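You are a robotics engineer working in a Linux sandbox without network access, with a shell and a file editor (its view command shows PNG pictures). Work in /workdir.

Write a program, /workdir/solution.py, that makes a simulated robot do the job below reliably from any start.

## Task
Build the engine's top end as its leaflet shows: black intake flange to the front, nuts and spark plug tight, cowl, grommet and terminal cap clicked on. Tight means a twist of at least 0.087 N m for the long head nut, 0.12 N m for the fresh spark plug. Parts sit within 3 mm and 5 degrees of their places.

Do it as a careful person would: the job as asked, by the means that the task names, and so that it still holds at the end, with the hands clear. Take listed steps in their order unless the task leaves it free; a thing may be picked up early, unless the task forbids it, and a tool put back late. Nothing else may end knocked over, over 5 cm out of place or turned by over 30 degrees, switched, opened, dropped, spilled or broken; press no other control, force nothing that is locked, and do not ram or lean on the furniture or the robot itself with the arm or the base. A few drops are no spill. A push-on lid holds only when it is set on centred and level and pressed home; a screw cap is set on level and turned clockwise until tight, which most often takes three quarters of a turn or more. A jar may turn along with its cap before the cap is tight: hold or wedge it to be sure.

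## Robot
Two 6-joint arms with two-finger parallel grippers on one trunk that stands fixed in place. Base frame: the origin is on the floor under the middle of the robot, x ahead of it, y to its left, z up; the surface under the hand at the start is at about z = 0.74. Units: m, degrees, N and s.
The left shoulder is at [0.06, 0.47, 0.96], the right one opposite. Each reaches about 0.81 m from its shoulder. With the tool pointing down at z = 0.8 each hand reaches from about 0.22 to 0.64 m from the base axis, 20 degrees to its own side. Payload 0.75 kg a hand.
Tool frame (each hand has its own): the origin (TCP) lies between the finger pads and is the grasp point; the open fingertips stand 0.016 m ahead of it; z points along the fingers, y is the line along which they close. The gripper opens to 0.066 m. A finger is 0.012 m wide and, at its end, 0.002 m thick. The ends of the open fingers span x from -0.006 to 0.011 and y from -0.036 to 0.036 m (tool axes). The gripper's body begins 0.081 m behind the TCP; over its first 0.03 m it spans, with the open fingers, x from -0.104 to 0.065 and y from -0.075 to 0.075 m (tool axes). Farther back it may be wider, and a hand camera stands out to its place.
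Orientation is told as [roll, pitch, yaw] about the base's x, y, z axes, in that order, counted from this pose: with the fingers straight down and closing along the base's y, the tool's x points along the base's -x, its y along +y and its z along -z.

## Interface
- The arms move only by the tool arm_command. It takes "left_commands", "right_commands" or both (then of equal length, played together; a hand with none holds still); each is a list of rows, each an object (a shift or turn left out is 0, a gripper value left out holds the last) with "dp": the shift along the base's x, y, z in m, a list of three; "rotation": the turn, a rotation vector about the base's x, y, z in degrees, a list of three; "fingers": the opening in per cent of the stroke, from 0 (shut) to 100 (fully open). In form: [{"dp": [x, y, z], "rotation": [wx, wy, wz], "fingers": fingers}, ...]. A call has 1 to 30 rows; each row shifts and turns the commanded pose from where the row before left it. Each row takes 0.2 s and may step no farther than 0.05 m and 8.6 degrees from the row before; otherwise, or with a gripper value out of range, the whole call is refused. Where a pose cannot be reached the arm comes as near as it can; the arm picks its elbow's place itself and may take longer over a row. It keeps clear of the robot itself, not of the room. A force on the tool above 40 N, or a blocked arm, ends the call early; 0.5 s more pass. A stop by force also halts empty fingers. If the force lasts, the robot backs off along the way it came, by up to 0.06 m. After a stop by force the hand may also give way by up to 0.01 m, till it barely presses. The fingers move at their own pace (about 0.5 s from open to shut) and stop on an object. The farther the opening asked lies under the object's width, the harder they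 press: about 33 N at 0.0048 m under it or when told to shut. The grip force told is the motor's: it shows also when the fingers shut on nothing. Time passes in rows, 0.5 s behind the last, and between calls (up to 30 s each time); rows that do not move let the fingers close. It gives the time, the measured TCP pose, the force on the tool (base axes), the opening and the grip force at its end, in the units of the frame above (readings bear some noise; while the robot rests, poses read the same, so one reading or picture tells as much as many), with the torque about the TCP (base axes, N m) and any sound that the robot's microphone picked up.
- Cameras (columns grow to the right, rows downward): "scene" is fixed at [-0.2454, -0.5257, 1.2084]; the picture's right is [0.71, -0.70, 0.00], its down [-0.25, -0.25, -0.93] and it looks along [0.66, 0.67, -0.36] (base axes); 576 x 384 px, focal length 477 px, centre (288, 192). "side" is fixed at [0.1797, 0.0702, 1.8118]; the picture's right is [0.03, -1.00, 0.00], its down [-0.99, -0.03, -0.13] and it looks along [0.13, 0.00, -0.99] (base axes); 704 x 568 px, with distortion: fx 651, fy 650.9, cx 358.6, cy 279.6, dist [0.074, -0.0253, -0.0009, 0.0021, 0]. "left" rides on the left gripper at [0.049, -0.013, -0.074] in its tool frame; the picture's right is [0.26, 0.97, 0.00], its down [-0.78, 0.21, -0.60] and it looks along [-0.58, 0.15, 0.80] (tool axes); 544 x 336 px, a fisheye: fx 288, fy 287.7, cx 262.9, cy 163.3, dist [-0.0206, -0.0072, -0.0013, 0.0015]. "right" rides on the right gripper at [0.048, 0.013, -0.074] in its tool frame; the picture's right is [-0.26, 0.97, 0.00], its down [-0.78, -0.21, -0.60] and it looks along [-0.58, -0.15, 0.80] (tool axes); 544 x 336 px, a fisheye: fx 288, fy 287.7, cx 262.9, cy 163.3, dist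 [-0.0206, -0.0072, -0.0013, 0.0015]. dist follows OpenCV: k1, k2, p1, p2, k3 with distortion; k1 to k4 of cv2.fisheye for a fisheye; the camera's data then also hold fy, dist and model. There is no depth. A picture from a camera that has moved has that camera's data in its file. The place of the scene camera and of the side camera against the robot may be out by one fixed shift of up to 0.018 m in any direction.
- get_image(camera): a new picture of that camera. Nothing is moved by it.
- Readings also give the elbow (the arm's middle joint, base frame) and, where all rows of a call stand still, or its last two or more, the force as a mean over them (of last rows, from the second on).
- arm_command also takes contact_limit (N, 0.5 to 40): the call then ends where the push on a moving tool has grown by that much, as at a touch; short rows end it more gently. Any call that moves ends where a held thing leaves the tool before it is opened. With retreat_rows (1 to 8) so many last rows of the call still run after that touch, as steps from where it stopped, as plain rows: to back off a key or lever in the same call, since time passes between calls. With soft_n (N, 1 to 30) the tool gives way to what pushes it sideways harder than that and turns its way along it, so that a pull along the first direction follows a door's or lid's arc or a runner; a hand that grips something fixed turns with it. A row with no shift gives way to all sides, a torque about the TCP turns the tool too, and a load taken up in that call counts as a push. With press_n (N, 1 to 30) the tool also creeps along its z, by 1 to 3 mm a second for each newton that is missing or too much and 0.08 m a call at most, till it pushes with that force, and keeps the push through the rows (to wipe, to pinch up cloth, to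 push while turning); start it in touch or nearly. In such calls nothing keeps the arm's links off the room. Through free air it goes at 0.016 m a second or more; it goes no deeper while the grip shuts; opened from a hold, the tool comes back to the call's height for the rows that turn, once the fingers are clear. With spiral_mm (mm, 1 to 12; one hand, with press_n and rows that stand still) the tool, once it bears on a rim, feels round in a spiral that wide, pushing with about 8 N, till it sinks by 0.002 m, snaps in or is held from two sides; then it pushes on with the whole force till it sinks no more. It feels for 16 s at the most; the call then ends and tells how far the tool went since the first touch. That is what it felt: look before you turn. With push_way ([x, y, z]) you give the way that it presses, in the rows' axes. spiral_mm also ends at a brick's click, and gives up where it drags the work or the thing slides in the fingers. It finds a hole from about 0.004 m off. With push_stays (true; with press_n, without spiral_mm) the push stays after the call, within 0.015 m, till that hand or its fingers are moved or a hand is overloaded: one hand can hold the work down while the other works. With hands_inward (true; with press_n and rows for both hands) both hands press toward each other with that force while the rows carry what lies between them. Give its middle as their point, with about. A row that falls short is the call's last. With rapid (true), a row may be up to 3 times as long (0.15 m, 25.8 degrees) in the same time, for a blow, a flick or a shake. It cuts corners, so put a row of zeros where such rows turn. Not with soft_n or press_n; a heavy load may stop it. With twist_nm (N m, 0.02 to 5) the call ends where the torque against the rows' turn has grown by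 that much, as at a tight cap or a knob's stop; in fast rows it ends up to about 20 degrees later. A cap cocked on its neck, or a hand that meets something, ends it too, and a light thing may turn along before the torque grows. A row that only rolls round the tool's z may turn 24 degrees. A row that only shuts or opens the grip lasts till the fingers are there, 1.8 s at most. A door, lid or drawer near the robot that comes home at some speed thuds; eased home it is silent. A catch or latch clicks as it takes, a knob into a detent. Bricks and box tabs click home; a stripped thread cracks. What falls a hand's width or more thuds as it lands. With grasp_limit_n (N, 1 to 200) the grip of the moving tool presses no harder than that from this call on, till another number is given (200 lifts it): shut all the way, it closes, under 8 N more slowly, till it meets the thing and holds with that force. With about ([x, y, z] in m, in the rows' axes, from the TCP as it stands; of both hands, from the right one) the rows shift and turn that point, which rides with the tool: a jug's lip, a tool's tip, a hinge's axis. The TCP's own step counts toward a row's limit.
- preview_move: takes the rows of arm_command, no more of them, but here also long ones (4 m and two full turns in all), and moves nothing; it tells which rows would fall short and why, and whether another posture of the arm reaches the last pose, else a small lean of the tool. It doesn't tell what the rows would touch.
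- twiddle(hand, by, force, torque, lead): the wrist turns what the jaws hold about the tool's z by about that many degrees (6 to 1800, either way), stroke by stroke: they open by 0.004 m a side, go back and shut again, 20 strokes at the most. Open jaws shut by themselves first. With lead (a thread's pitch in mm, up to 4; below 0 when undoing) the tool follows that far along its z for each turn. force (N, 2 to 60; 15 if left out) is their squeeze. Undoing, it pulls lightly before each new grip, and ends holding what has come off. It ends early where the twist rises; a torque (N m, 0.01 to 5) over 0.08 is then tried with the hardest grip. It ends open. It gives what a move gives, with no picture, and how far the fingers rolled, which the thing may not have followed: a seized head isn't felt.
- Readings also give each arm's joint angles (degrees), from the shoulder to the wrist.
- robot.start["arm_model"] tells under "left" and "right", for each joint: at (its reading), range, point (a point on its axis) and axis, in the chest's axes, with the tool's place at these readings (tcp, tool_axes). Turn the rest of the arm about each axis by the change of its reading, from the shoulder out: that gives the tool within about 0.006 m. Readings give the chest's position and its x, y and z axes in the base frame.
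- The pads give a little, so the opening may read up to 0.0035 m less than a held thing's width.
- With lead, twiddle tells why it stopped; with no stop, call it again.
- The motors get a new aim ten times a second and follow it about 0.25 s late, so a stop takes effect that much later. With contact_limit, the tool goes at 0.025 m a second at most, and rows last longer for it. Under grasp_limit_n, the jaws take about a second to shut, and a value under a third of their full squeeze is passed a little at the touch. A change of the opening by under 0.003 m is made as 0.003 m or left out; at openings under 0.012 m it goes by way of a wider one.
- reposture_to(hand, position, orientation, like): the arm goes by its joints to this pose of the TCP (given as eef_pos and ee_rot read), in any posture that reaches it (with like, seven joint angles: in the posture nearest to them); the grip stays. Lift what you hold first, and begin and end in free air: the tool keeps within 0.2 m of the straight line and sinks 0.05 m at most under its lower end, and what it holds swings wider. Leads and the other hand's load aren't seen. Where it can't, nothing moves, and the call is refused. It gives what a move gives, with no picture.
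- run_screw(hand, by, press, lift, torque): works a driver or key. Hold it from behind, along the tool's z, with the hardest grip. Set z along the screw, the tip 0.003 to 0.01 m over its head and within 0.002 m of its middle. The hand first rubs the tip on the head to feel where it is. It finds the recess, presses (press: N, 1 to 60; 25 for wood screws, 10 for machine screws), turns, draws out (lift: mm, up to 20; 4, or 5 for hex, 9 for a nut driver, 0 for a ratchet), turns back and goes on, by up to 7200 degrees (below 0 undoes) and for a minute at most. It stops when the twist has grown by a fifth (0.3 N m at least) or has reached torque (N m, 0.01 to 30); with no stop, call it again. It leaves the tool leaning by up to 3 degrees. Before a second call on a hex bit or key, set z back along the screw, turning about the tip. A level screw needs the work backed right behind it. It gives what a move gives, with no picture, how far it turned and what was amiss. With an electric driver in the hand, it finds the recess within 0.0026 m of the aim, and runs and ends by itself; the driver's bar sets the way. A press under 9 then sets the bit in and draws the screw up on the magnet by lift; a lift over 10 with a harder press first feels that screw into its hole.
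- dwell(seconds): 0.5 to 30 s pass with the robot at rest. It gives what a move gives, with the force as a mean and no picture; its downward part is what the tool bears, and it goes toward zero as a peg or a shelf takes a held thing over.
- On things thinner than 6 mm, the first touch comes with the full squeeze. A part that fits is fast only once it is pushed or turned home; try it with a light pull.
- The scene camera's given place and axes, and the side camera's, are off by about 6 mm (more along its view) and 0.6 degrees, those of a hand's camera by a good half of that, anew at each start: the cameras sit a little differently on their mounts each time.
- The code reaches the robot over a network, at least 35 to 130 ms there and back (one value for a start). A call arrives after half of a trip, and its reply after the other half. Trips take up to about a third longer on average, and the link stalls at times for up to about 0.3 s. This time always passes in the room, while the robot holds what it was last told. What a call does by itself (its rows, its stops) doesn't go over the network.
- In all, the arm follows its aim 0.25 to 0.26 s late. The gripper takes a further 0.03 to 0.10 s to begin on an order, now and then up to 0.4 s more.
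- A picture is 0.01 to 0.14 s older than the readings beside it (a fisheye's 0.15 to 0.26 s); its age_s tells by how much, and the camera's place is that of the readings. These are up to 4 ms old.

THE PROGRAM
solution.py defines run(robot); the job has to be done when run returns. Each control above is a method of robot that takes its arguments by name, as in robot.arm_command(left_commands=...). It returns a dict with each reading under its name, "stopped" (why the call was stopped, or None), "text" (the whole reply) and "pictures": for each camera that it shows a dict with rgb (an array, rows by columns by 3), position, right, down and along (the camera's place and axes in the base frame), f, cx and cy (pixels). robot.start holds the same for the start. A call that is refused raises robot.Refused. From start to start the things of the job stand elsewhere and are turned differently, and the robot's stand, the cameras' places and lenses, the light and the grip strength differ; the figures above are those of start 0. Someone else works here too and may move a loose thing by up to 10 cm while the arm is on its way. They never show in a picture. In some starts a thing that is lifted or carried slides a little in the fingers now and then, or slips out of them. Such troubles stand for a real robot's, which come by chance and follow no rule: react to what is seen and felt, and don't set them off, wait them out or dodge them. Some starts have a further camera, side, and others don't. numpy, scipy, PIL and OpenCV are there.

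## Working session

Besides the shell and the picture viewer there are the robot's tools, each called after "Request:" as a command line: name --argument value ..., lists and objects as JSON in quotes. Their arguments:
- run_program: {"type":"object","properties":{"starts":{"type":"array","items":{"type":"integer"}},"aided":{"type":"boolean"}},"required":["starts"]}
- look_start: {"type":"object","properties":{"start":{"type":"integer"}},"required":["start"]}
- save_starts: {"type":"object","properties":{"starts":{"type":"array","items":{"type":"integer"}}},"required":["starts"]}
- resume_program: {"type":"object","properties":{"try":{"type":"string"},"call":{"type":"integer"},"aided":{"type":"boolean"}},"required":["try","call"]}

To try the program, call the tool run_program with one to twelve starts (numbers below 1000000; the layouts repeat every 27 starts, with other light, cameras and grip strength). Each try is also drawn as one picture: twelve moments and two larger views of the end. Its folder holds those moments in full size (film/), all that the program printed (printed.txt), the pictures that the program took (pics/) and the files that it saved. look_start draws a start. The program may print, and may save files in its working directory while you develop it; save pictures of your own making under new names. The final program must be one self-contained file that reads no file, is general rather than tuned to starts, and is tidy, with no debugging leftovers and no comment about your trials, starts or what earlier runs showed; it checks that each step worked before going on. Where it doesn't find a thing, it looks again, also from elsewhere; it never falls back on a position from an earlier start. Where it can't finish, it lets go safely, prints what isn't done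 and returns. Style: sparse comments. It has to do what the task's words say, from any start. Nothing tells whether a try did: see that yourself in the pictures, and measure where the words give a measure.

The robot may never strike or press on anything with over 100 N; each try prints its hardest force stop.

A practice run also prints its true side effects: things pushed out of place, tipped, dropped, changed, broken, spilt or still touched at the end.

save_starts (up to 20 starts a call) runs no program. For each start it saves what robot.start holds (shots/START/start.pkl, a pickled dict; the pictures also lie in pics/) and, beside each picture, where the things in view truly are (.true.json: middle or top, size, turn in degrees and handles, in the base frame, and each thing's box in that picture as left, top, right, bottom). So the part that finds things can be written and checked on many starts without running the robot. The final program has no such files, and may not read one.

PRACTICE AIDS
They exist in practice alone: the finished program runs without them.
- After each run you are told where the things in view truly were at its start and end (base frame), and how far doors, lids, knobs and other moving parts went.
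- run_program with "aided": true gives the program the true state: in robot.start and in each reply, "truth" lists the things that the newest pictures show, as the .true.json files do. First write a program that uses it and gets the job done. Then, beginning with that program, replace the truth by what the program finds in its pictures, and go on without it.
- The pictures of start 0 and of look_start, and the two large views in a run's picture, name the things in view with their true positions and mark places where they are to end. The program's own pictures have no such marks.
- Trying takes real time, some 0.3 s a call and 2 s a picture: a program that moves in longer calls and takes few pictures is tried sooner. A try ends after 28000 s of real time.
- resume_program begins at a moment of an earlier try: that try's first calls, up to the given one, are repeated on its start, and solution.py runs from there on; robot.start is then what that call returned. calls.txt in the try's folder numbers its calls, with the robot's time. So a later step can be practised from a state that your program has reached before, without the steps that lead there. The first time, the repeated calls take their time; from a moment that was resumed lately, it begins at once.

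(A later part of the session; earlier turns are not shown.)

```bash
cd /workdir; ls w | head -150 | tr '\n' ' '; wc -l w/src/*.py; cat w/src/m_hands.py
```

```text
__pycache__ a.png a1.py a2.py a3.py a4.py a5.py a6.py a7.py a8.py b.png b50.py b51.py b52.py b56.py base0.py base1.py base2.py build.sh cal.pkl cal2.pkl cal3.pkl dev.py devhook.py e1.py e2.py e3.py e4.py ed.py eng.pkl f1.py f2.py fit0.py full.py g1.py g2.py g3.py g4.py g5.py g6.py h1.py h2.py h3.py h4.py h5.py h6.py h7.py h8.py i1.py i2.py i3.py i4.py i5.py i6.py i7.py k1.py k2.py kin.py l2.py l3.py lg.sh lint.py lr.sh lw.py m.png m1.png m2.png mask.pkl mont.py p1.py p2.py p3.py pl.py pz.py q1.py q2.py q3.py q4.py q5.py q6.py q7.py q8.py q9.py r1.py r10.py r2.py r3.py r4.py r5.py r6.py r7.py r8.py r9.py sets.pkl sh.py slips.py sm.py solution_052.py src src_049b src_052b src_old1 t1.py t2.py t3.py t4.py t5.py t6.py t7.py t8.py t9.py tc.py tr.py trace.py u1.py u2.py u3.py u4.py u5.py u6.py u7.py w1.py w2.py w3.py w4.py w5.py w6.py w7.py w8.py wa.sh wc.py wm.py wm0.pkl wm1.pkl wm2.py wm3.py x1.py x10.py x11.py x12.py x13.py x2.py x3.py x4.py x5.py x6.py x7.py x8.py x9.py xm.py    136 w/src/a_geom.py
   134 w/src/b_solid.py
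   241 w/src/c_parts.py
   200 w/src/d_vision.py
   268 w/src/e_arm.py
   150 w/src/f_room.py
   204 w/src/g_find.py
   123 w/src/h_start.py
   169 w/src/j_bench.py
   106 w/src/k_plan.py
   331 w/src/m_hands.py
   162 w/src/n_run.py
  2224 total


# ---------------------------------------------------------------- handling

def between_pads(shape, grip, gap):
    """Whether a shape that sat like this in the hand would touch the pads."""
    x, y, z = (carry(grip, shape.edges[:, :3]) - TIP).T
    return ((np.abs(y) > gap / 2 - 1.5) & (z < 0.5) & (x > 0.36 * z - 5.5) & (x < 5.5 - 0.2 * z)).any()


def swivels(part):
    """A held part's pose in the hand, and the poses that it may have turned to."""
    pivot = shift(*TIP - [0, 0, 3])
    tilts = pivot @ turn('y', sorted(range(-48, 49, 6), key=abs)) @ inverse(pivot)
    return np.concatenate([tilts @ part.local @ turn('z', yaw) for yaw in ((0, 30) if part.kind.period == 60 else (0,))])


def register(views, anchors, blockers, fingers=None):
    """Finds the hands of these views against the anchors. Barrel and head have some play on the studs while these show."""
    free = {view.hand: (view.hand.local, spread(0.25, 0.8)) for view in views}
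    kinds = [getattr(body, 'kind', None) for body in anchors]
    if NUT not in kinds and len(views) > 1:
        free.update({body: (body.local, spread([0.01, 0.01, 0.3], [0.3, 0.3, 0.01])) for body, kind in zip(anchors, kinds) if kind in (BARREL, HEAD)})
    pairs = [(view, body) for view in views for body in anchors] + [(view, fingers) for view in views[1:] if fingers]
    refine(pairs, free, blockers, (7, 5, 4, 3, 2, 1.5))
    return pairs, free


def measure(arm, watcher, anchors):
    """Finds the hand against the anchors, and the held part in the hand."""
    part, before, own = arm.held, arm.held.local, arm.look()
    views = [own] + ([watcher.look()] if watcher else [])
    part.parent, fingers = own.hand, Frame(np.eye(4), hand_shape(own.gap), own.hand)
    known, free = register(views, anchors, [fingers, part], fingers)
    give = 0.3 if part.kind is WASHER else 1.5
    pairs, loose, reach = [(view, part) for view in views], spread([2, 5, 2], [give, 0.7, give]), 3 + part.kind.radius / 3
    search(part, views, anchors + [fingers], swivels(part), box_grid(reach / 14, reach, 0.8, reach), loose)
    free[part] = part.local, loose
    support = refine(known + pairs, free, [fingers], (1.5, 1.5, 1.5))[0]
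    shot(views, [part, fingers] + anchors, part)
    log('measure', ' '.join('%.2f/%d' % support[k] for k in pairs), 'anchors', ' '.join('%.2f' % share({k: v for k, v in support.items() if k[0] is w and k[1] is not part} or {0: (0, 0)}) for w in views), 'hand', offset(own.hand.local, free[own.hand][0]).round(1), 'grip', offset(part.local, before).round(1), 'at', part.pose[:3, 3].round(1), 'lean %.1f gap %.1f' % (lean(part.pose), own.gap), 'F', arm.reading('force').round(), error_of(part))
    part.parent = arm
    for view in views:
        view.arm.trust(view)
    if share({pair: support[pair] for pair in pairs}) < 0.3:
        part.local = before
        raise Trouble(f'the {part.kind.name} does not show in the fingers')


def lift(arm, height):
    arm.steer(shift(z=height) @ arm.hand)


def release(arm):
    part = arm.held
    arm.relax()
    part.local, part.parent, arm.held = part.pose, None, None
    arm.fingers(arm.gap + 9)
    lift(arm, max(carry(part.pose, part.shape.corners)[:, 2].max() - carry(arm.hand, TIP)[2], 0) + 16)


def come_down(arm, T, away):
    """Lowers the open fingers to T. Where they land on something, they try again a step further away."""
    for k in range(4):
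        miss = arm.land(T, 5 + 3 * norm(away))
        if miss[2] > 3.6:
            T = shift(*away) @ T
        if norm(miss[:2]) < 1.3 and -2 < miss[2] < 1.2 + 1.2 * min(k, 2) or miss[2] > 10:
            break
    return miss[2] < 3.6


def touch_down(arm, T):
    """Rests the fingertips on the surface at T."""
    depth = 1.8
    for _ in range(5):
        miss = arm.land(shift(z=-depth) @ T, 3.5 + depth)
        if miss[2] < 0.9:
            depth += 0.8
        elif norm(miss[:2]) < 1.2:
            break


def pick(bench, arm, part, way, twin, views):
    kind, relief = part.kind, bench.relief()
    grasp, width, pinch = kind.tools[way], kind.widths[way], kind.pinched[way]
    T = part.pose @ twin @ grasp
    rise = max(relief.reach_depth(arm, arm.calibration.joints(T), 6), carry(part.pose, part.shape.corners)[:, 2].max() - carry(T, TIP)[2]) + 12
    travel(arm, arm.reach(shift(z=rise) @ T), relief)
    view, around = arm.look(), neighbours(bench.bodies(), part.middle)
    fit(part, views + [view], around, spread(2, 1.5))
    part.settle()
    support, count = refine([(view, part)], {}, around, (1.5,))[0][view, part]
    log('last look %.2f/%d' % (support, count), offset(view.hand.local, arm.hand).round(1), error_of(part))
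    if support < 0.6 * part.sure and count > 15 and not part.doubted:
        shot([view], [part], part)
        part.doubted = True
        raise Trouble(f'the {kind.name} seems to have moved')
    arm.trust(view)
    part.local = part.local @ twin
    T = part.pose @ grasp
    if kind.lies:
        T = shift(z=np.clip(0.5 - carry(T, finger_skin(round(width) + 8, 4))[:, 2].min(), 0, 2.5)) @ T
    arm.fingers(width + (5.5 if pinch else 8))
    arm.steer(shift(z=11) @ T)
    bench.tried.append(T)
    if pinch:
        touch_down(arm, T)
        arm.fingers(width - (3 if kind is WASHER else 1.6), 200)  # a limit would stall the fingers on the surface
    elif come_down(arm, T, 1.7 * part.pose[:2, 2] * np.sign(part.pose[2, 2]) * (kind is WASHER)):
        arm.fingers(width - 4 if kind is GROMMET else 0, kind.squeeze)
    log('gap %.1f for' % arm.gap, width, 'force', arm.reading('grip_force'), 'miss', arm.miss(T).round(1))
    if not width - 5 < arm.gap < width + 2 + 0.1 * width * (kind.period == 60) or arm.reading('grip_force') < 1.5:
        arm.fingers(width + 8)
        lift(arm, rise)
        raise Trouble(f'the fingers missed the {kind.name}')
    on_engine = part.foot > DECK - 10
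    part.local = inverse(arm.hand) @ part.pose
    part.local[1, 3] = inverse(grasp)[1, 3]
    part.parent, part.doubted, arm.held, arm.held_gap = arm, False, part, arm.gap
    lift(arm, bench.relief().depth(part.pose[None, :3, 3], 30) + 12 if on_engine else rise + 8)


def set_down(bench, arm, goal, look=True):
    part, relief = arm.held, bench.relief()

    def lowest():
        T = goal @ inverse(part.local)
        fingers = carry(T, finger_skin(round(arm.gap) + 3, 4))
        return shift(z=max(relief.depth(fingers, 0), relief.arm_depth(arm, arm.joints(T)) - 2)) @ T
    travel(arm, arm.reach(shift(z=22) @ lowest()), relief)
    if look and part.kind is not WASHER:
        measure(arm, None, neighbours(bench.bodies(), goal[:3, 3], 110))
    arm.land(shift(z=-1) @ lowest(), 6)
    log('set down', offset(part.pose, goal).round(1), 'F', arm.reading('force').round())
    release(arm)
    part.local = shift(*(part.middle - carry(goal, [0, 0, part.kind.height / 2]))[:2]) @ goal


def watch(bench, arm, poses):
    """Puts the other arm where its camera has a good view of the held part as this arm brings it to these poses."""
    part, watcher, relief = arm.held, bench.rig.other(arm), bench.relief()
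    target = carry(poses[0], [0, 0, min(part.kind.height / 2, 8)])
    views, grid = camera_poses(watcher, target, [170, 200, 240], np.arange(10, 61, 10),
                               heading(target - watcher.base[:3, 3]) + np.arange(-60, 61, 15), [-40, 0, 40])
    Q, hand = watcher.calibration.joints(views), poses[0] @ inverse(part.local)
    ok = np.flatnonzero(joint_margin(Q) > 4)
    for pose in poses:
        ok = ok[apart(watcher, Q[ok], arm, arm.calibration.joints(pose @ inverse(part.local))) > 15] if len(ok) else ok
    ok = ok[relief.reach_depth(watcher, Q[ok], 10) == 0] if len(ok) else ok
    if not len(ok):
        return None
    own = unit(target - carry(hand, arm.mount[:3, 3]))
    blockers = [Frame(hand, hand_shape(arm.gap))] + bench.stack()
    points = carry(poses[0], part.shape.edges[::len(part.shape.edges) // 60 + 1, :3])
    cost = {}
    for i in ok:
        if tuple(grid[i, :3]) not in cost:
            eye = carry(views[i], watcher.mount[:3, 3])
            cost[tuple(grid[i, :3])] = (100 * np.any([hidden(body, points, eye) for body in blockers], 0).mean()
                                        + 40 * (unit(target - eye) @ own) ** 2 + 0.15 * grid[i, 0] + 0.4 * abs(grid[i, 1] - 28))
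    for i in sorted(ok, key=lambda i: cost[tuple(grid[i, :3])] + 0.1 * abs(grid[i, 3]))[:12:2]:
        if route(watcher, Q[i], relief)[1] < 3:
            log('watch', grid[i].round(), round(cost[tuple(grid[i, :3])]))
            travel(watcher, Q[i], relief)
            return watcher
    return None


def swing(arm, pose, tool, start, end):
    """Joint readings that carry the tool clockwise round a part's axis, from one angle to another."""
    angles = np.linspace(start, end, int(abs(end - start) / 7.6) + 2)[1:]
    return [q for q in arm.joints(pose @ turn('z', -angles) @ tool) if joint_margin(q) > -4]


def has_entered(part, seat, top):
    depth, aside, slant = top - part.foot, norm((part.pose - seat.pose)[:2, 3]), lean(part.pose)
    if part.kind is WASHER:
        return depth > 0.6 + 0.5 * aside + 0.06 * slant and aside < 2 and slant < 20
    spare = depth - min(top - seat.z - seat.drop - 2.3, 2)
    return spare > 0 and aside < min(1.8 + 0.4 * spare, 2.8 if part.kind.radius < 15 else 5) and slant < 7


def lower(bench, arm, seat, goal):
    """Brings the held part over its seat and threads it down to where it can be let go. Gives the arm that watched."""
    part, stack, end = arm.held, bench.stack(), seat.z + seat.drop

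    def at(z, aside=(0, 0)):
        yaw = heading((part.pose if part.kind.period in (0, 60) else goal)[:, 0])
        return shift(*goal[:2, 3] + aside, z) @ turn('z', yaw)

    def descend(z):
        for stop in np.linspace(part.foot, z, max(int((part.foot - z + 28) / 30), 0) + 1)[1:]:
            arm.steer(at(stop) @ inverse(part.local))
            measure(arm, watcher, stack)
            if part.foot > stop + 8:
                raise Trouble(f'the {part.kind.name} sticks on its way down')

    grip = part.local
    travel(arm, arm.reach(shift(z=seat.clear + 16 - goal[2, 3]) @ goal @ inverse(grip)), bench.relief())
    watcher = watch(bench, arm, [at(seat.gates[0][0] + 8), at(seat.clear + 16), goal] + [goal @ turn('z', -60)] * bool(seat.lead))
    measure(arm, watcher, stack)
    for top, bottom in seat.gates:
        descend(top + 9)
        for k in range(8):
            if lean(inverse(grip) @ part.local) > 22:
                raise Trouble(f'the {part.kind.name} has turned in the fingers')
            aside = 0.35 * np.sqrt(k) * np.array([np.cos(2.4 * k), np.sin(2.4 * k)])
            T, height = at(bottom, aside) @ inverse(part.local), top + 3.5 - bottom
            log('hover', k)
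            if top == seat.gates[0][0]:
                arm.land(T, height, 0.6)
            else:
                arm.step(shift(z=height) @ T)
                arm.step(T)
            if seat.lead:
                arm.follow(swing(arm, at(bottom + 1), inverse(part.local), 0, 60))
            elif part.kind.squeeze > 20:
                arm.feel(T)
            measure(arm, watcher, stack)
            if has_entered(part, seat, top):
                break
            lift(arm, top + 6 - part.foot)
            if seat.lead and part.foot < top:  # the thread holds it
                break
        else:
            raise Trouble(f'the {part.kind.name} does not go on')
    if not seat.lead:
        descend(end)
    return watcher


def find_on_seat(seat, views, stack):
    """Finds the seat's part on or just over its seat. Gives the share of its edges that the best two views show."""
    part, loose = seat.part, spread([1.5, 1.5, 5], 1)
    register(views, [body for body in stack if body is not part], [part])
    level = seat.pose @ turn('z', heading(part.pose[:, 0]))
    guesses = [level, part.pose]
    if seat.lead:
        guesses += list(level @ turn('z', np.array([15, 30, 45])))
    if part.kind is WASHER:
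        guesses += [level @ turn('z', way) @ turn('y', angle) @ turn('z', -way) for angle in (18, 33) for way in range(0, 360, 45)]
        stack, loose = stack + [Frame(seat.pose, Shape(rod(4.4, -0.5, 12)))], spread([2, 2, 5], 0.4)  # its hole tells nothing
    search(part, views, stack, guesses, box_grid(0.4, 1.2, 1.2, seat.drop / 2 + 1.5) + [0, 0, seat.drop / 2 + 1], loose)
    support = refine([(view, part) for view in views], {}, stack, (1.5,))[0]
    return share(dict(sorted(support.items(), key=lambda item: share(dict([item])))[-2:]))


def best_tool(bench, part, place, tools, widths, costs, stroke=False):
    """The arm, the turn about a place and the tool that suit best for working on a mounted part."""
    relief, options = bench.relief([part]), []
    for arm in bench.rig.arms:
        cost = effort(arm, place @ EVERY_15[:, None] @ tools, widths, 30, relief, relief) + costs
        cost = over_a_stroke(cost) if stroke else cost
        options.append((cost.min(), arm, *np.unravel_index(cost.argmin(), cost.shape)))
    cost, arm, i, way = min(options, key=lambda option: option[0])
    log('best tool', arm.side, round(cost), 'yaw', 15 * i, 'tilt %.0f' % lean(tools[way] @ DOWN))
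    if np.isinf(cost):
        raise Trouble(f'no arm can work on the {part.kind.name}')
    return arm, EVERY_15[i], way


def approach(bench, arm, T):
    """Brings the empty hand over T and finds it there against the engine."""
    bench.park(bench.rig.other(arm))
    arm.fingers(WIDE)
    relief = bench.relief()
    travel(arm, arm.reach(shift(z=relief.reach_depth(arm, arm.calibration.joints(T), 6) + 14) @ T), relief)
    view = arm.look()
    before = view.hand.local
    bench.learn(view)
    log('approach', offset(view.hand.local, before).round(1))


def tighten(bench, seat):
    """Runs a nut or plug down in strokes of a sixth of a turn. Once it is tight, the fingers ride up on its corners."""
    part, kind = seat.part, seat.kind
    flats = kind.widths[0]
    ways = kind.widths == flats
    z, tools = min(part.foot, seat.z + seat.drop), kind.tools[ways]
    arm, yaw, way = best_tool(bench, part, seat.pose, tools, kind.widths[ways] + 2, kind.costs[ways], stroke=True)
    tool, opening = tools[way], flats + 9.5

    def place():
        return shift(z=z - seat.z) @ seat.pose @ yaw
    begin = (heading(yaw[:, 0]) - heading(part.pose[:, 0])) % 60
    approach(bench, arm, place() @ turn('z', -begin) @ tool)
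    arm.fingers(opening)
    arm.steer(place() @ turn('z', -begin) @ tool)
    arm.follow([0] + swing(arm, place(), tool, begin, 60) + [opening] + swing(arm, place(), tool, 60, 0), grasp_limit_n=12)
    narrowest, stalls, gaps = flats - 0.3, 0, [0]
    for stroke in range(int(6 * seat.drop / seat.lead) + 30):
        if norm(arm.miss(place() @ tool)) > 1.2:
            arm.step(place() @ tool)
        pause = 53 if stroke % 2 else 23
        arm.follow([0] + swing(arm, place(), tool, 0, pause), grasp_limit_n=FIRM[kind] if stalls else 12)
        gaps.append(arm.gap)
        arm.follow(swing(arm, place(), tool, pause, 60) + [opening] + swing(arm, place(), tool, 60, 0))
        stalls = stalls + 1 if max(gaps[-2:]) > narrowest + 0.055 * flats else 0
        narrowest, z = min(narrowest, gaps[-1]), max(z - seat.lead / 6, seat.z)
        if stalls == 5 or gaps[-1] < flats - 3:
            break
    log('strokes', len(gaps), ' '.join('%.1f' % g for g in gaps))
    lift(arm, kind.height + 10)
    part.local = place()
    return stalls == 5


def press_home(bench, seat, limit):
    """Presses on the top of a part with both fingertips."""
    part, gap = seat.part, PRESS_GAP[seat.kind]
    corner, tilts = TIP + [4.7, 0, 0], np.arange(12, 61, 6)
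    tools = tool_pose((0, 0, part.kind.height), 0, tilts) @ shift(*-corner)
    place = shift(*part.pose[:3, 3])
    arm, yaw, way = best_tool(bench, part, place, tools, np.full(len(tools), gap - 7), 0.5 * tilts)
    T = place @ yaw @ tools[way]
    approach(bench, arm, T)
    arm.fingers(gap)
    arm.steer(shift(z=11) @ T)
    arm.land(shift(z=-1) @ T, 6, 0.6)
    for _ in range(16):
        force, miss = arm.reading('force'), carry(arm.hand, corner) - carry(T, corner)
        log('press', miss.round(1), force.round(), bench.rig.clicks)
        if force[2] > (20 if bench.rig.clicks > seat.clicks else limit) or miss[2] < -9 or not arm.shove(corner, np.r_[0.4 * force[:2], -3.5]):
            break
    arm.relax()
    lift(arm, 30)


FIRM = {NUT: 26, PLUG: 20}
PRESS_GAP = {COWL: 30.7, GROMMET: 27.5, CAP: 3.0}
```

```bash
cd /workdir; cat w/src/n_run.py; cat w/full.py; cat w/build.sh; cat w/devhook.py
```

```text
# ---------------------------------------------------------------- the job

class Job:
    TRIES = 14

    def __init__(self, robot):
        self.rig = Rig(robot)
        self.bench, self.seats = Bench(self.rig), seats()

    def get_ready(self):
        for arm in self.rig.arms:
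            arm.move(arm.parked)
        for arm in self.rig.arms:
            if not (any(fit_fingers(arm) for _ in range(3)) and find_engine(arm, self.bench.engine) and calibrate(arm, self.bench.engine)):
                raise Trouble(f'the {arm.side} camera could not find the engine')
            self.bench.park(arm)
        self.bench.survey(Bench.WHOLE)

    def deliver(self, seat):
        """Takes a part one leg of its way: to a place for a new grip, or to its seat."""
        bench, kind = self.bench, seat.kind
        planners = [Planner(bench, part, seat) for part in bench.find(kind)]
        if not planners:
            raise Missing(f'the {kind.name} cannot be found')
        planner = min(planners, key=lambda p: min(p.at_rest(arm).min() for arm in self.rig.arms) - 100 * p.part.staged)
        part, looked = planner.part, {}
        cost, arm, way, twin, stage = planner.first_leg()
        while arm not in looked:
            looked[arm] = bench.examine(arm, part)
            cost, arm, way, twin, stage = planner.first_leg()
        if np.isinf(cost):
            raise Trouble(f'no arm can take the {kind.name}')
        bench.park(self.rig.other(arm))
        pick(bench, arm, part, way, twin, looked[arm])
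        grip = inverse(part.local)[None], kind.widths[[way]]
        if stage is not None:
            set_down(bench, arm, stage[planner.at_stage(arm, stage, *grip).argmin()])
            part.staged = True
            return
        poses, cost = planner.at_seat(arm, *grip)
        watcher = lower(bench, arm, seat, poses[cost.argmin()])
        release(arm)
        seat.part, part.mounted = part, True
        arm.fingers(WIDE)
        self.check(seat, [arm.look()] + ([watcher.look()] if watcher else []))

    def close_looks(self, seat):
        """A picture of the seat from each arm."""
        views, relief = [], self.bench.relief()
        for arm in self.rig.arms:
            self.bench.park(self.rig.other(arm))
            arm.fingers(WIDE)
            views.append(self.bench.vantage(arm, seat.pose[:3, 3] + [0, 0, 5], 130 + seat.kind.radius, 35, 0, relief))
        return [view for view in views if view]

    def check(self, seat, views=(), enough=0.36):
        """Gives the height of the seat's part over it. Where it is not on its seat, it counts as loose again or as lost."""
        part, kind, stack = seat.part, seat.kind, self.bench.stack()
        support = find_on_seat(seat, views, stack) if views else 0
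        if support < 0.5 or not seat.is_met():
            log('doubt %.2f' % support, (part.pose - seat.pose)[:3, 3].round(1), round(lean(part.pose)))
            views = list(views) + self.close_looks(seat)
            support = find_on_seat(seat, views, stack)
        shot(views, stack, part)
        miss = (part.pose - seat.pose)[:3, 3]
        log('check', kind.name, '%.2f' % support, miss.round(1), 'lean %.1f yaw %.0f' % (lean(part.pose), heading(part.pose[:, 0])), error_of(part))
        seen = support > enough
        if not (seen and seat.is_met()):
            seat.part, part.mounted = None, False
            if not seen:
                self.bench.forget(part)
            raise Trouble(f'the {kind.name} is not on its seat')
        aside = miss[:2] * (kind not in (WASHER, NUT))
        part.local = shift(*aside, miss[2] * (miss[2] > 2.2 and kind.height > 3)) @ seat.pose @ turn('z', heading(part.pose[:, 0]))
        return miss[2]

    def secure(self, seat):
        """Tightens the seat's part or clicks it on, where it needs that. True once it holds."""
        if seat.lead:
            tight = tighten(self.bench, seat)
            return self.check(seat) < 2.2 and tight
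        if seat.kind in PRESS_GAP:
            for limit in 27, 34:
                press_home(self.bench, seat, limit)
                if self.rig.clicks > seat.clicks:
                    break
            self.check(seat)
            if self.rig.clicks == seat.clicks:
                seat.part.mounted, seat.part = False, None
                return False
        return True

    def free_hands(self, seat):
        """After trouble: sets down what is still held, or writes it off as lost."""
        for arm in self.rig.arms:
            part = arm.held
            if part and not arm.slipped:
                if norm(part.pose[:2, 3]) < 50:
                    lift(arm, max(seat.clear + 14 - part.foot, 5))
                planner, grip = Planner(self.bench, part, seat), (inverse(part.local)[None], np.array([arm.gap]))
                poses = np.concatenate(list(planner.stages()) or [part.pose[None]])
                cost = planner.at_stage(arm, poses, *grip)[:, 0] + 0.02 * norm(poses[:, :2, 3] - part.pose[:2, 3])
                set_down(self.bench, arm, poses[cost.argmin()], look=False)
            elif part:
                part.local, part.parent, arm.held, arm.slipped = part.pose, None, None, False
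                arm.fingers(arm.held_gap + 8)
                lift(arm, 30)
                if norm(part.pose[:2, 3]) < 60:
                    part.local = shift(z=seat.drop) @ seat.pose @ turn('z', heading(part.pose[:, 0]))
                    seat.part, part.mounted = part, True
                    self.check(seat, enough=0.47)
                else:
                    self.bench.forget(part)
            elif depth := self.bench.relief().reach_depth(arm, arm.q, 2):
                arm.fingers(arm.gap + 4)
                lift(arm, min(depth, 60) + 10)

    def mount(self, seat):
        below = [s.part for s in self.seats if s.done and s.kind is CENTRED_ON.get(seat.kind)]
        if below:
            seat.pose[:2, 3] = below[0].pose[:2, 3]
        for _ in range(self.TRIES):
            try:
                self.free_hands(seat)
                if seat.part is None:
                    seat.clicks = self.rig.clicks
                    self.deliver(seat)
                if seat.part and self.secure(seat):
                    seat.done, self.bench.tried = True, []
                    return
            except Missing:
                raise
            except Trouble as trouble:
                log('TROUBLE', trouble)
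                print(f'Trying again: {trouble}.')
        raise Trouble(f'the {seat.kind.name} could not be fitted')

    def stand_clear(self):
        seat = next((seat for seat in self.seats if not seat.done), self.seats[-1])
        for step in [lambda: self.free_hands(seat)] * 2 + [lambda arm=arm: self.bench.park(arm) for arm in self.rig.arms]:
            try:
                step()
            except Trouble as trouble:
                print(f'While standing clear: {trouble}.')


CENTRED_ON = {PLUG: HEAD, COWL: HEAD, GROMMET: COWL, CAP: PLUG}


def run(robot):
    job = Job(robot)
    try:
        job.get_ready()
        for seat in job.seats:
            job.mount(seat)
    except Trouble as trouble:
        print(f'Stopped: {trouble}.')
    job.stand_clear()
    left = [seat.kind.name for seat in job.seats if not seat.done]
    print('Not done: ' + ', '.join(left) + '.' if left else 'The top end is built.')


RESUME = os.path.exists('/workdir/w/resume.txt') and open('/workdir/w/resume.txt').read().split()
_print = print
def print(*a, **k):
    if not str(a[0]).startswith("Trying"): _print(*a, **k)
class Late(BaseException): pass
_deliver, _secure = Job.deliver, Job.secure
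def deliver(self, seat):
    if time.time() - DEV['t0'] > LIMIT: raise Late()
    log('=== deliver', self.seats.index(seat), seat.kind.name, 't=%.0f' % self.rig.reply['time_s'], 'real %.0f' % (time.time() - DEV['t0']))
    save(self.bench, 'c%d' % DEV['calls'], self.seats); return _deliver(self, seat)
def secure(self, seat):
    if seat.lead or seat.kind in PRESS_GAP: save(self.bench, 'c%d' % DEV['calls'], self.seats)
    return _secure(self, seat)
Job.deliver, Job.secure = deliver, secure
SKIP, SPECIAL, LIMIT, TRIES = (), None, 9000, 6
def run(robot):
    try:
        if RESUME and robot.start['time_s'] > 1:
            job = Job.__new__(Job); job.bench = load(robot, int(RESUME[0]), RESUME[1]); job.rig, job.seats = job.bench.rig, job.bench.seats
        else:
            job = Job(robot); job.get_ready()
        Job.TRIES = TRIES
        try:
            if SPECIAL: SPECIAL(job)
            for i, seat in enumerate(job.seats if not SPECIAL else ()):
                try:
                    if not seat.done and i not in SKIP: job.mount(seat)
                except Trouble as trouble:
                    log('STOPPED', trouble)
                    if seat.kind not in (WASHER, NUT, GROMMET, BASE_GASKET, COPPER_GASKET, COWL): break
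        except Late: log('LATE')
        job.stand_clear()
        print('done', sum(s.done for s in job.seats), 't=%.0f' % job.rig.reply['time_s'], 'real %.0f' % (time.time() - DEV['t0']), 'cpu %.0f' % time.process_time())
    except Exception:
        log(traceback.format_exc()); print(traceback.format_exc()[-700:])
#!/bin/bash
# build.sh [exp file]: dev build; without an argument the final program
cd /workdir; cat w/src/[a-y]_*.py > solution.py
if [ -n "$1" ]; then cat w/devhook.py "$@" >> solution.py; fi
python -c "import ast;ast.parse(open('solution.py').read())"


# ================================================================ DEV
import pickle, time, sys, os, traceback
np.set_printoptions(precision=2, suppress=True, linewidth=200)
DEV = dict(calls=0, n=0, views=[], t0=time.time())
_call, _look = Rig.call, Arm.look
LOG = open('log.txt', 'w')
def log(*a): print('[%d|%d]' % (DEV['calls'], DEV['n']), *a, flush=True, file=LOG)
def call(self, name, **k):
    r = _call(self, name, **k); DEV['calls'] += 1
    if name != 'get_image' and (r.get('stopped') or 'short' in r.get('text', '')):
        log('STOP', name, r.get('stopped'), [l[:300] for l in r['text'].split('\n') if 'short' in l or 'note' in l.lower()])
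    if name == 'get_image': DEV['pic'] = list(r['pictures'].values())[0]; DEV['truth'] = r.get('truth')
    return r
def look(self):
    v = _look(self); v.n = DEV['n']
    p = {k: x for k, x in DEV['pic'].items() if k != 'rgb'}
    cv2.imwrite('v%04d.png' % v.n, v.rgb[:, :, ::-1])
    extra = DEV['snap']() if 'snap' in DEV else {}
    pickle.dump(dict(pic=p, side=self.side, q=v.q, hand=v.hand.local, mount=self.mount, gap=v.gap, truth=DEV['truth'], call=DEV['calls'],
                     other=self.rig.other(self).hand, other_gap=self.rig.other(self).gap, **extra), open('v%04d.pkl' % v.n, 'wb'))
    DEV['n'] += 1
    return v
Rig.call, Arm.look = call, look

LAY={0:(0,0),1:(0,0),3:(0,0),21:(0,0),5:(0,-50),6:(0,-50),23:(0,-50),15:(0,50),26:(0,50),11:(0,100),8:(50,0),10:(50,0),12:(50,0),13:(50,0),19:(50,0),25:(50,0),4:(50,-50),16:(50,-50),18:(50,-50),22:(50,-50),9:(50,-100),24:(50,100),20:(100,0),2:(100,-50),7:(100,-100),14:(100,50),17:(150,0)}
START = int(os.getcwd().split('start')[-1].split('_')[0])
ORIGIN = np.array([440 + LAY[START % 27][0], 30 + LAY[START % 27][1], 740.])
def shots():
    sys.path.insert(0, '/workdir/w'); c = os.getcwd(); os.chdir('/workdir'); import tr; T = tr.truth(START % 27); os.chdir(c)
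    return [(t['name'], np.array(t['centre']) * 1e3 - ORIGIN, t['yaw'], t.get('tilt', 0), np.array(t['size']) * 1e3) for t in T]

NAMED = dict(base=BASE_GASKET, barrel=BARREL, copper=COPPER_GASKET, head=HEAD, washer=WASHER, nut=NUT, plug=PLUG, cowl=COWL, grommet=GROMMET, cap=CAP)
def kind_of(n): return NAMED.get(n.split()[0] if 'gasket' in n else n.split()[-1])
def error_of(part):
    c = [(np.array(t['centre']) * 1e3 - ORIGIN, t) for t in DEV.get('truth') or [] if kind_of(t['name']) is part.kind]
    if not c: return 'unseen'
    p, t = min(c, key=lambda c: norm(c[0] - part.middle)); mid = carry(part.pose, [-3 * (part.kind is BARREL), 0, part.kind.height / 2])
    return 'TRUE%s err%s yaw %.0f tilt %s' % (p.round(), (mid - p).round(1), wrapped(heading(part.pose[:, 0]) - t['yaw'] - 90, part.kind.period or 1), t.get('tilt', 0))
def save(bench, tag, seats=()):
    S = dict(calls=DEV['calls'], n=DEV['n'], arms=[dict(shoulder=a.calibration.shoulder, values=a.calibration.values, sights=a.calibration.sights, mount=a.mount, command=a.command, bias=a.bias, drift=a.drift, held_gap=a.held_gap) for a in bench.rig.arms],
             parts=[(p.kind.name, p.local, p.mounted, p.parent and p.parent.side) for p in bench.things], unknown=bench.unknown, seats=[(s.done, s.part and bench.things.index(s.part)) for s in seats], staged=[p.staged for p in bench.things], last_seen={k.name: v for k, v in bench.last_seen.items()})
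    pickle.dump(S, open('%s.state' % tag, 'wb'))
def load(robot, run, tag):
    S = pickle.load(open('/workdir/runs/%03d_start%d/%s.state' % (run, START, tag), 'rb')); rig = Rig.__new__(Rig)
    rig.robot, rig.reply, rig.still, rig.clicks = robot, dict(robot.start), False, 0; rig.arms = []
    for side, c in zip(('left', 'right'), S['arms']):
        s = 1 if side == 'left' else -1
        a = Arm.__new__(Arm); a.rig, a.side, a.shoulder = rig, side, shift(60, s * 470, 960); a.parked = joints_for(inverse(a.shoulder) @ tool_pose((330, s * 370, 1040), -s * 20, 3))
        a.calibration = Calibration(c['shoulder']); a.calibration.values = c['values']; a.calibration.sights = c['sights']
        a.slipped = False; a.mount, a.command, a.bias, a.drift, a.held, a.held_gap = c['mount'], c['command'], np.zeros(6), c['drift'], None, c.get('held_gap', 0); rig.arms.append(a)
    rig.left, rig.right = rig.arms; DEV['calls'] = S['calls']; b = Bench(rig)
    for n, T, m, h in S['parts']:
        p = Part([k for k in KINDS if k.name == n][0], T); p.mounted = m; b.things.append(p)
        if h: p.parent = getattr(rig, h); p.parent.held = p
    if 'unknown' in S: b.unknown = S['unknown']; b.unseen[:] = False; b.floor = clutter_heights(b.unknown, rig.left.base[0, 3] + 116); DEV['n'] = S['n']
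    b.seats = seats()
    for p, f in zip(b.things, S.get('staged', ())): p.staged = f
    b.last_seen = {k: S['last_seen'][k.name] for k in KINDS if k.name in S.get('last_seen', {})}
    for s, (done, i) in zip(b.seats, S.get('seats', ())): s.done, s.part = done, None if i is None else b.things[i]
    return b
def shot(views, bodies, part, tag='o'):
    ims = []
    for v in views:
        c = v.project(part.middle); R = int((part.kind.radius * 1.25 + part.kind.height * .3 + 16) * 288 / norm(part.middle - v.eye)); s = 200 / R
        A = np.array([[-s, 0, 200 + s * c[0]], [0, -s, 200 + s * c[1]]]); a = cv2.warpAffine(np.ascontiguousarray(v.rgb[:, :, ::-1]), A, (400, 400), flags=cv2.INTER_CUBIC); a = ((a / 255.) ** .75 * 255).astype(np.uint8)
        for b in bodies:
            e = v.outline(b, bodies)
            if len(e):
                P, uv, n, _ = v.across(b.pose, e); d, t = v.find_edges(uv, n, 1.5)
                for p, k in zip(uv, (t > .15) & (abs(d) < .8)): cv2.circle(a, tuple(int(x) for x in (A @ np.r_[p, 1]) * 16), 14, ((0, 255, 0) if b is part else (255, 200, 0)) if k else (255, 0, 255), -1, cv2.LINE_AA, 4)
        cv2.putText(a, str(v.n), (4, 16), 0, .55, (0, 255, 255), 2); cv2.imwrite('%s%04d.jpg' % (tag, v.n), a)
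def true_of(name):
    return [(np.round(np.array(t['centre']) * 1e3 - ORIGIN), t['yaw'], t.get('tilt')) for t in DEV['truth'] or [] if name in t['name']]
_call2 = Rig.call
def call2(self, name, **k):
    r = _call2(self, name, **k)
    if r.get('sound') or 'sound' in r.get('text', '').lower() or 'heard' in r.get('text', '').lower(): log('SOUND', {k: v for k, v in r.items() if 'sound' in k}, [l for l in r['text'].split('\n') if 'sound' in l.lower() or 'heard' in l.lower()])
    return r
Rig.call = call2
TRACE = []
_call3 = Rig.call
def call3(self, name, **k):
    r = _call3(self, name, **k)
    if name != 'get_image' and hasattr(self, 'arms'):
        side = 'left' if 'left_commands' in k or k.get('hand') == 'left' else 'right'; a = getattr(self, side); rows = k.get(side + '_commands', [])
        e = dict(call=DEV['calls'], name=name, side=side, before=a.command.copy(), q=a.q, rows=rows, t=r['time_s'], force=a.reading('force'), torque=a.reading('torque'), gap=a.gap, stopped=r.get('stopped'), opts={x: y for x, y in k.items() if 'commands' not in x}, hand=a.hand, joints=r[side + '_joint angles'])
        with open('trace.pkl', 'ab') as f: pickle.dump(e, f)
    return r
Rig.call = call3
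```

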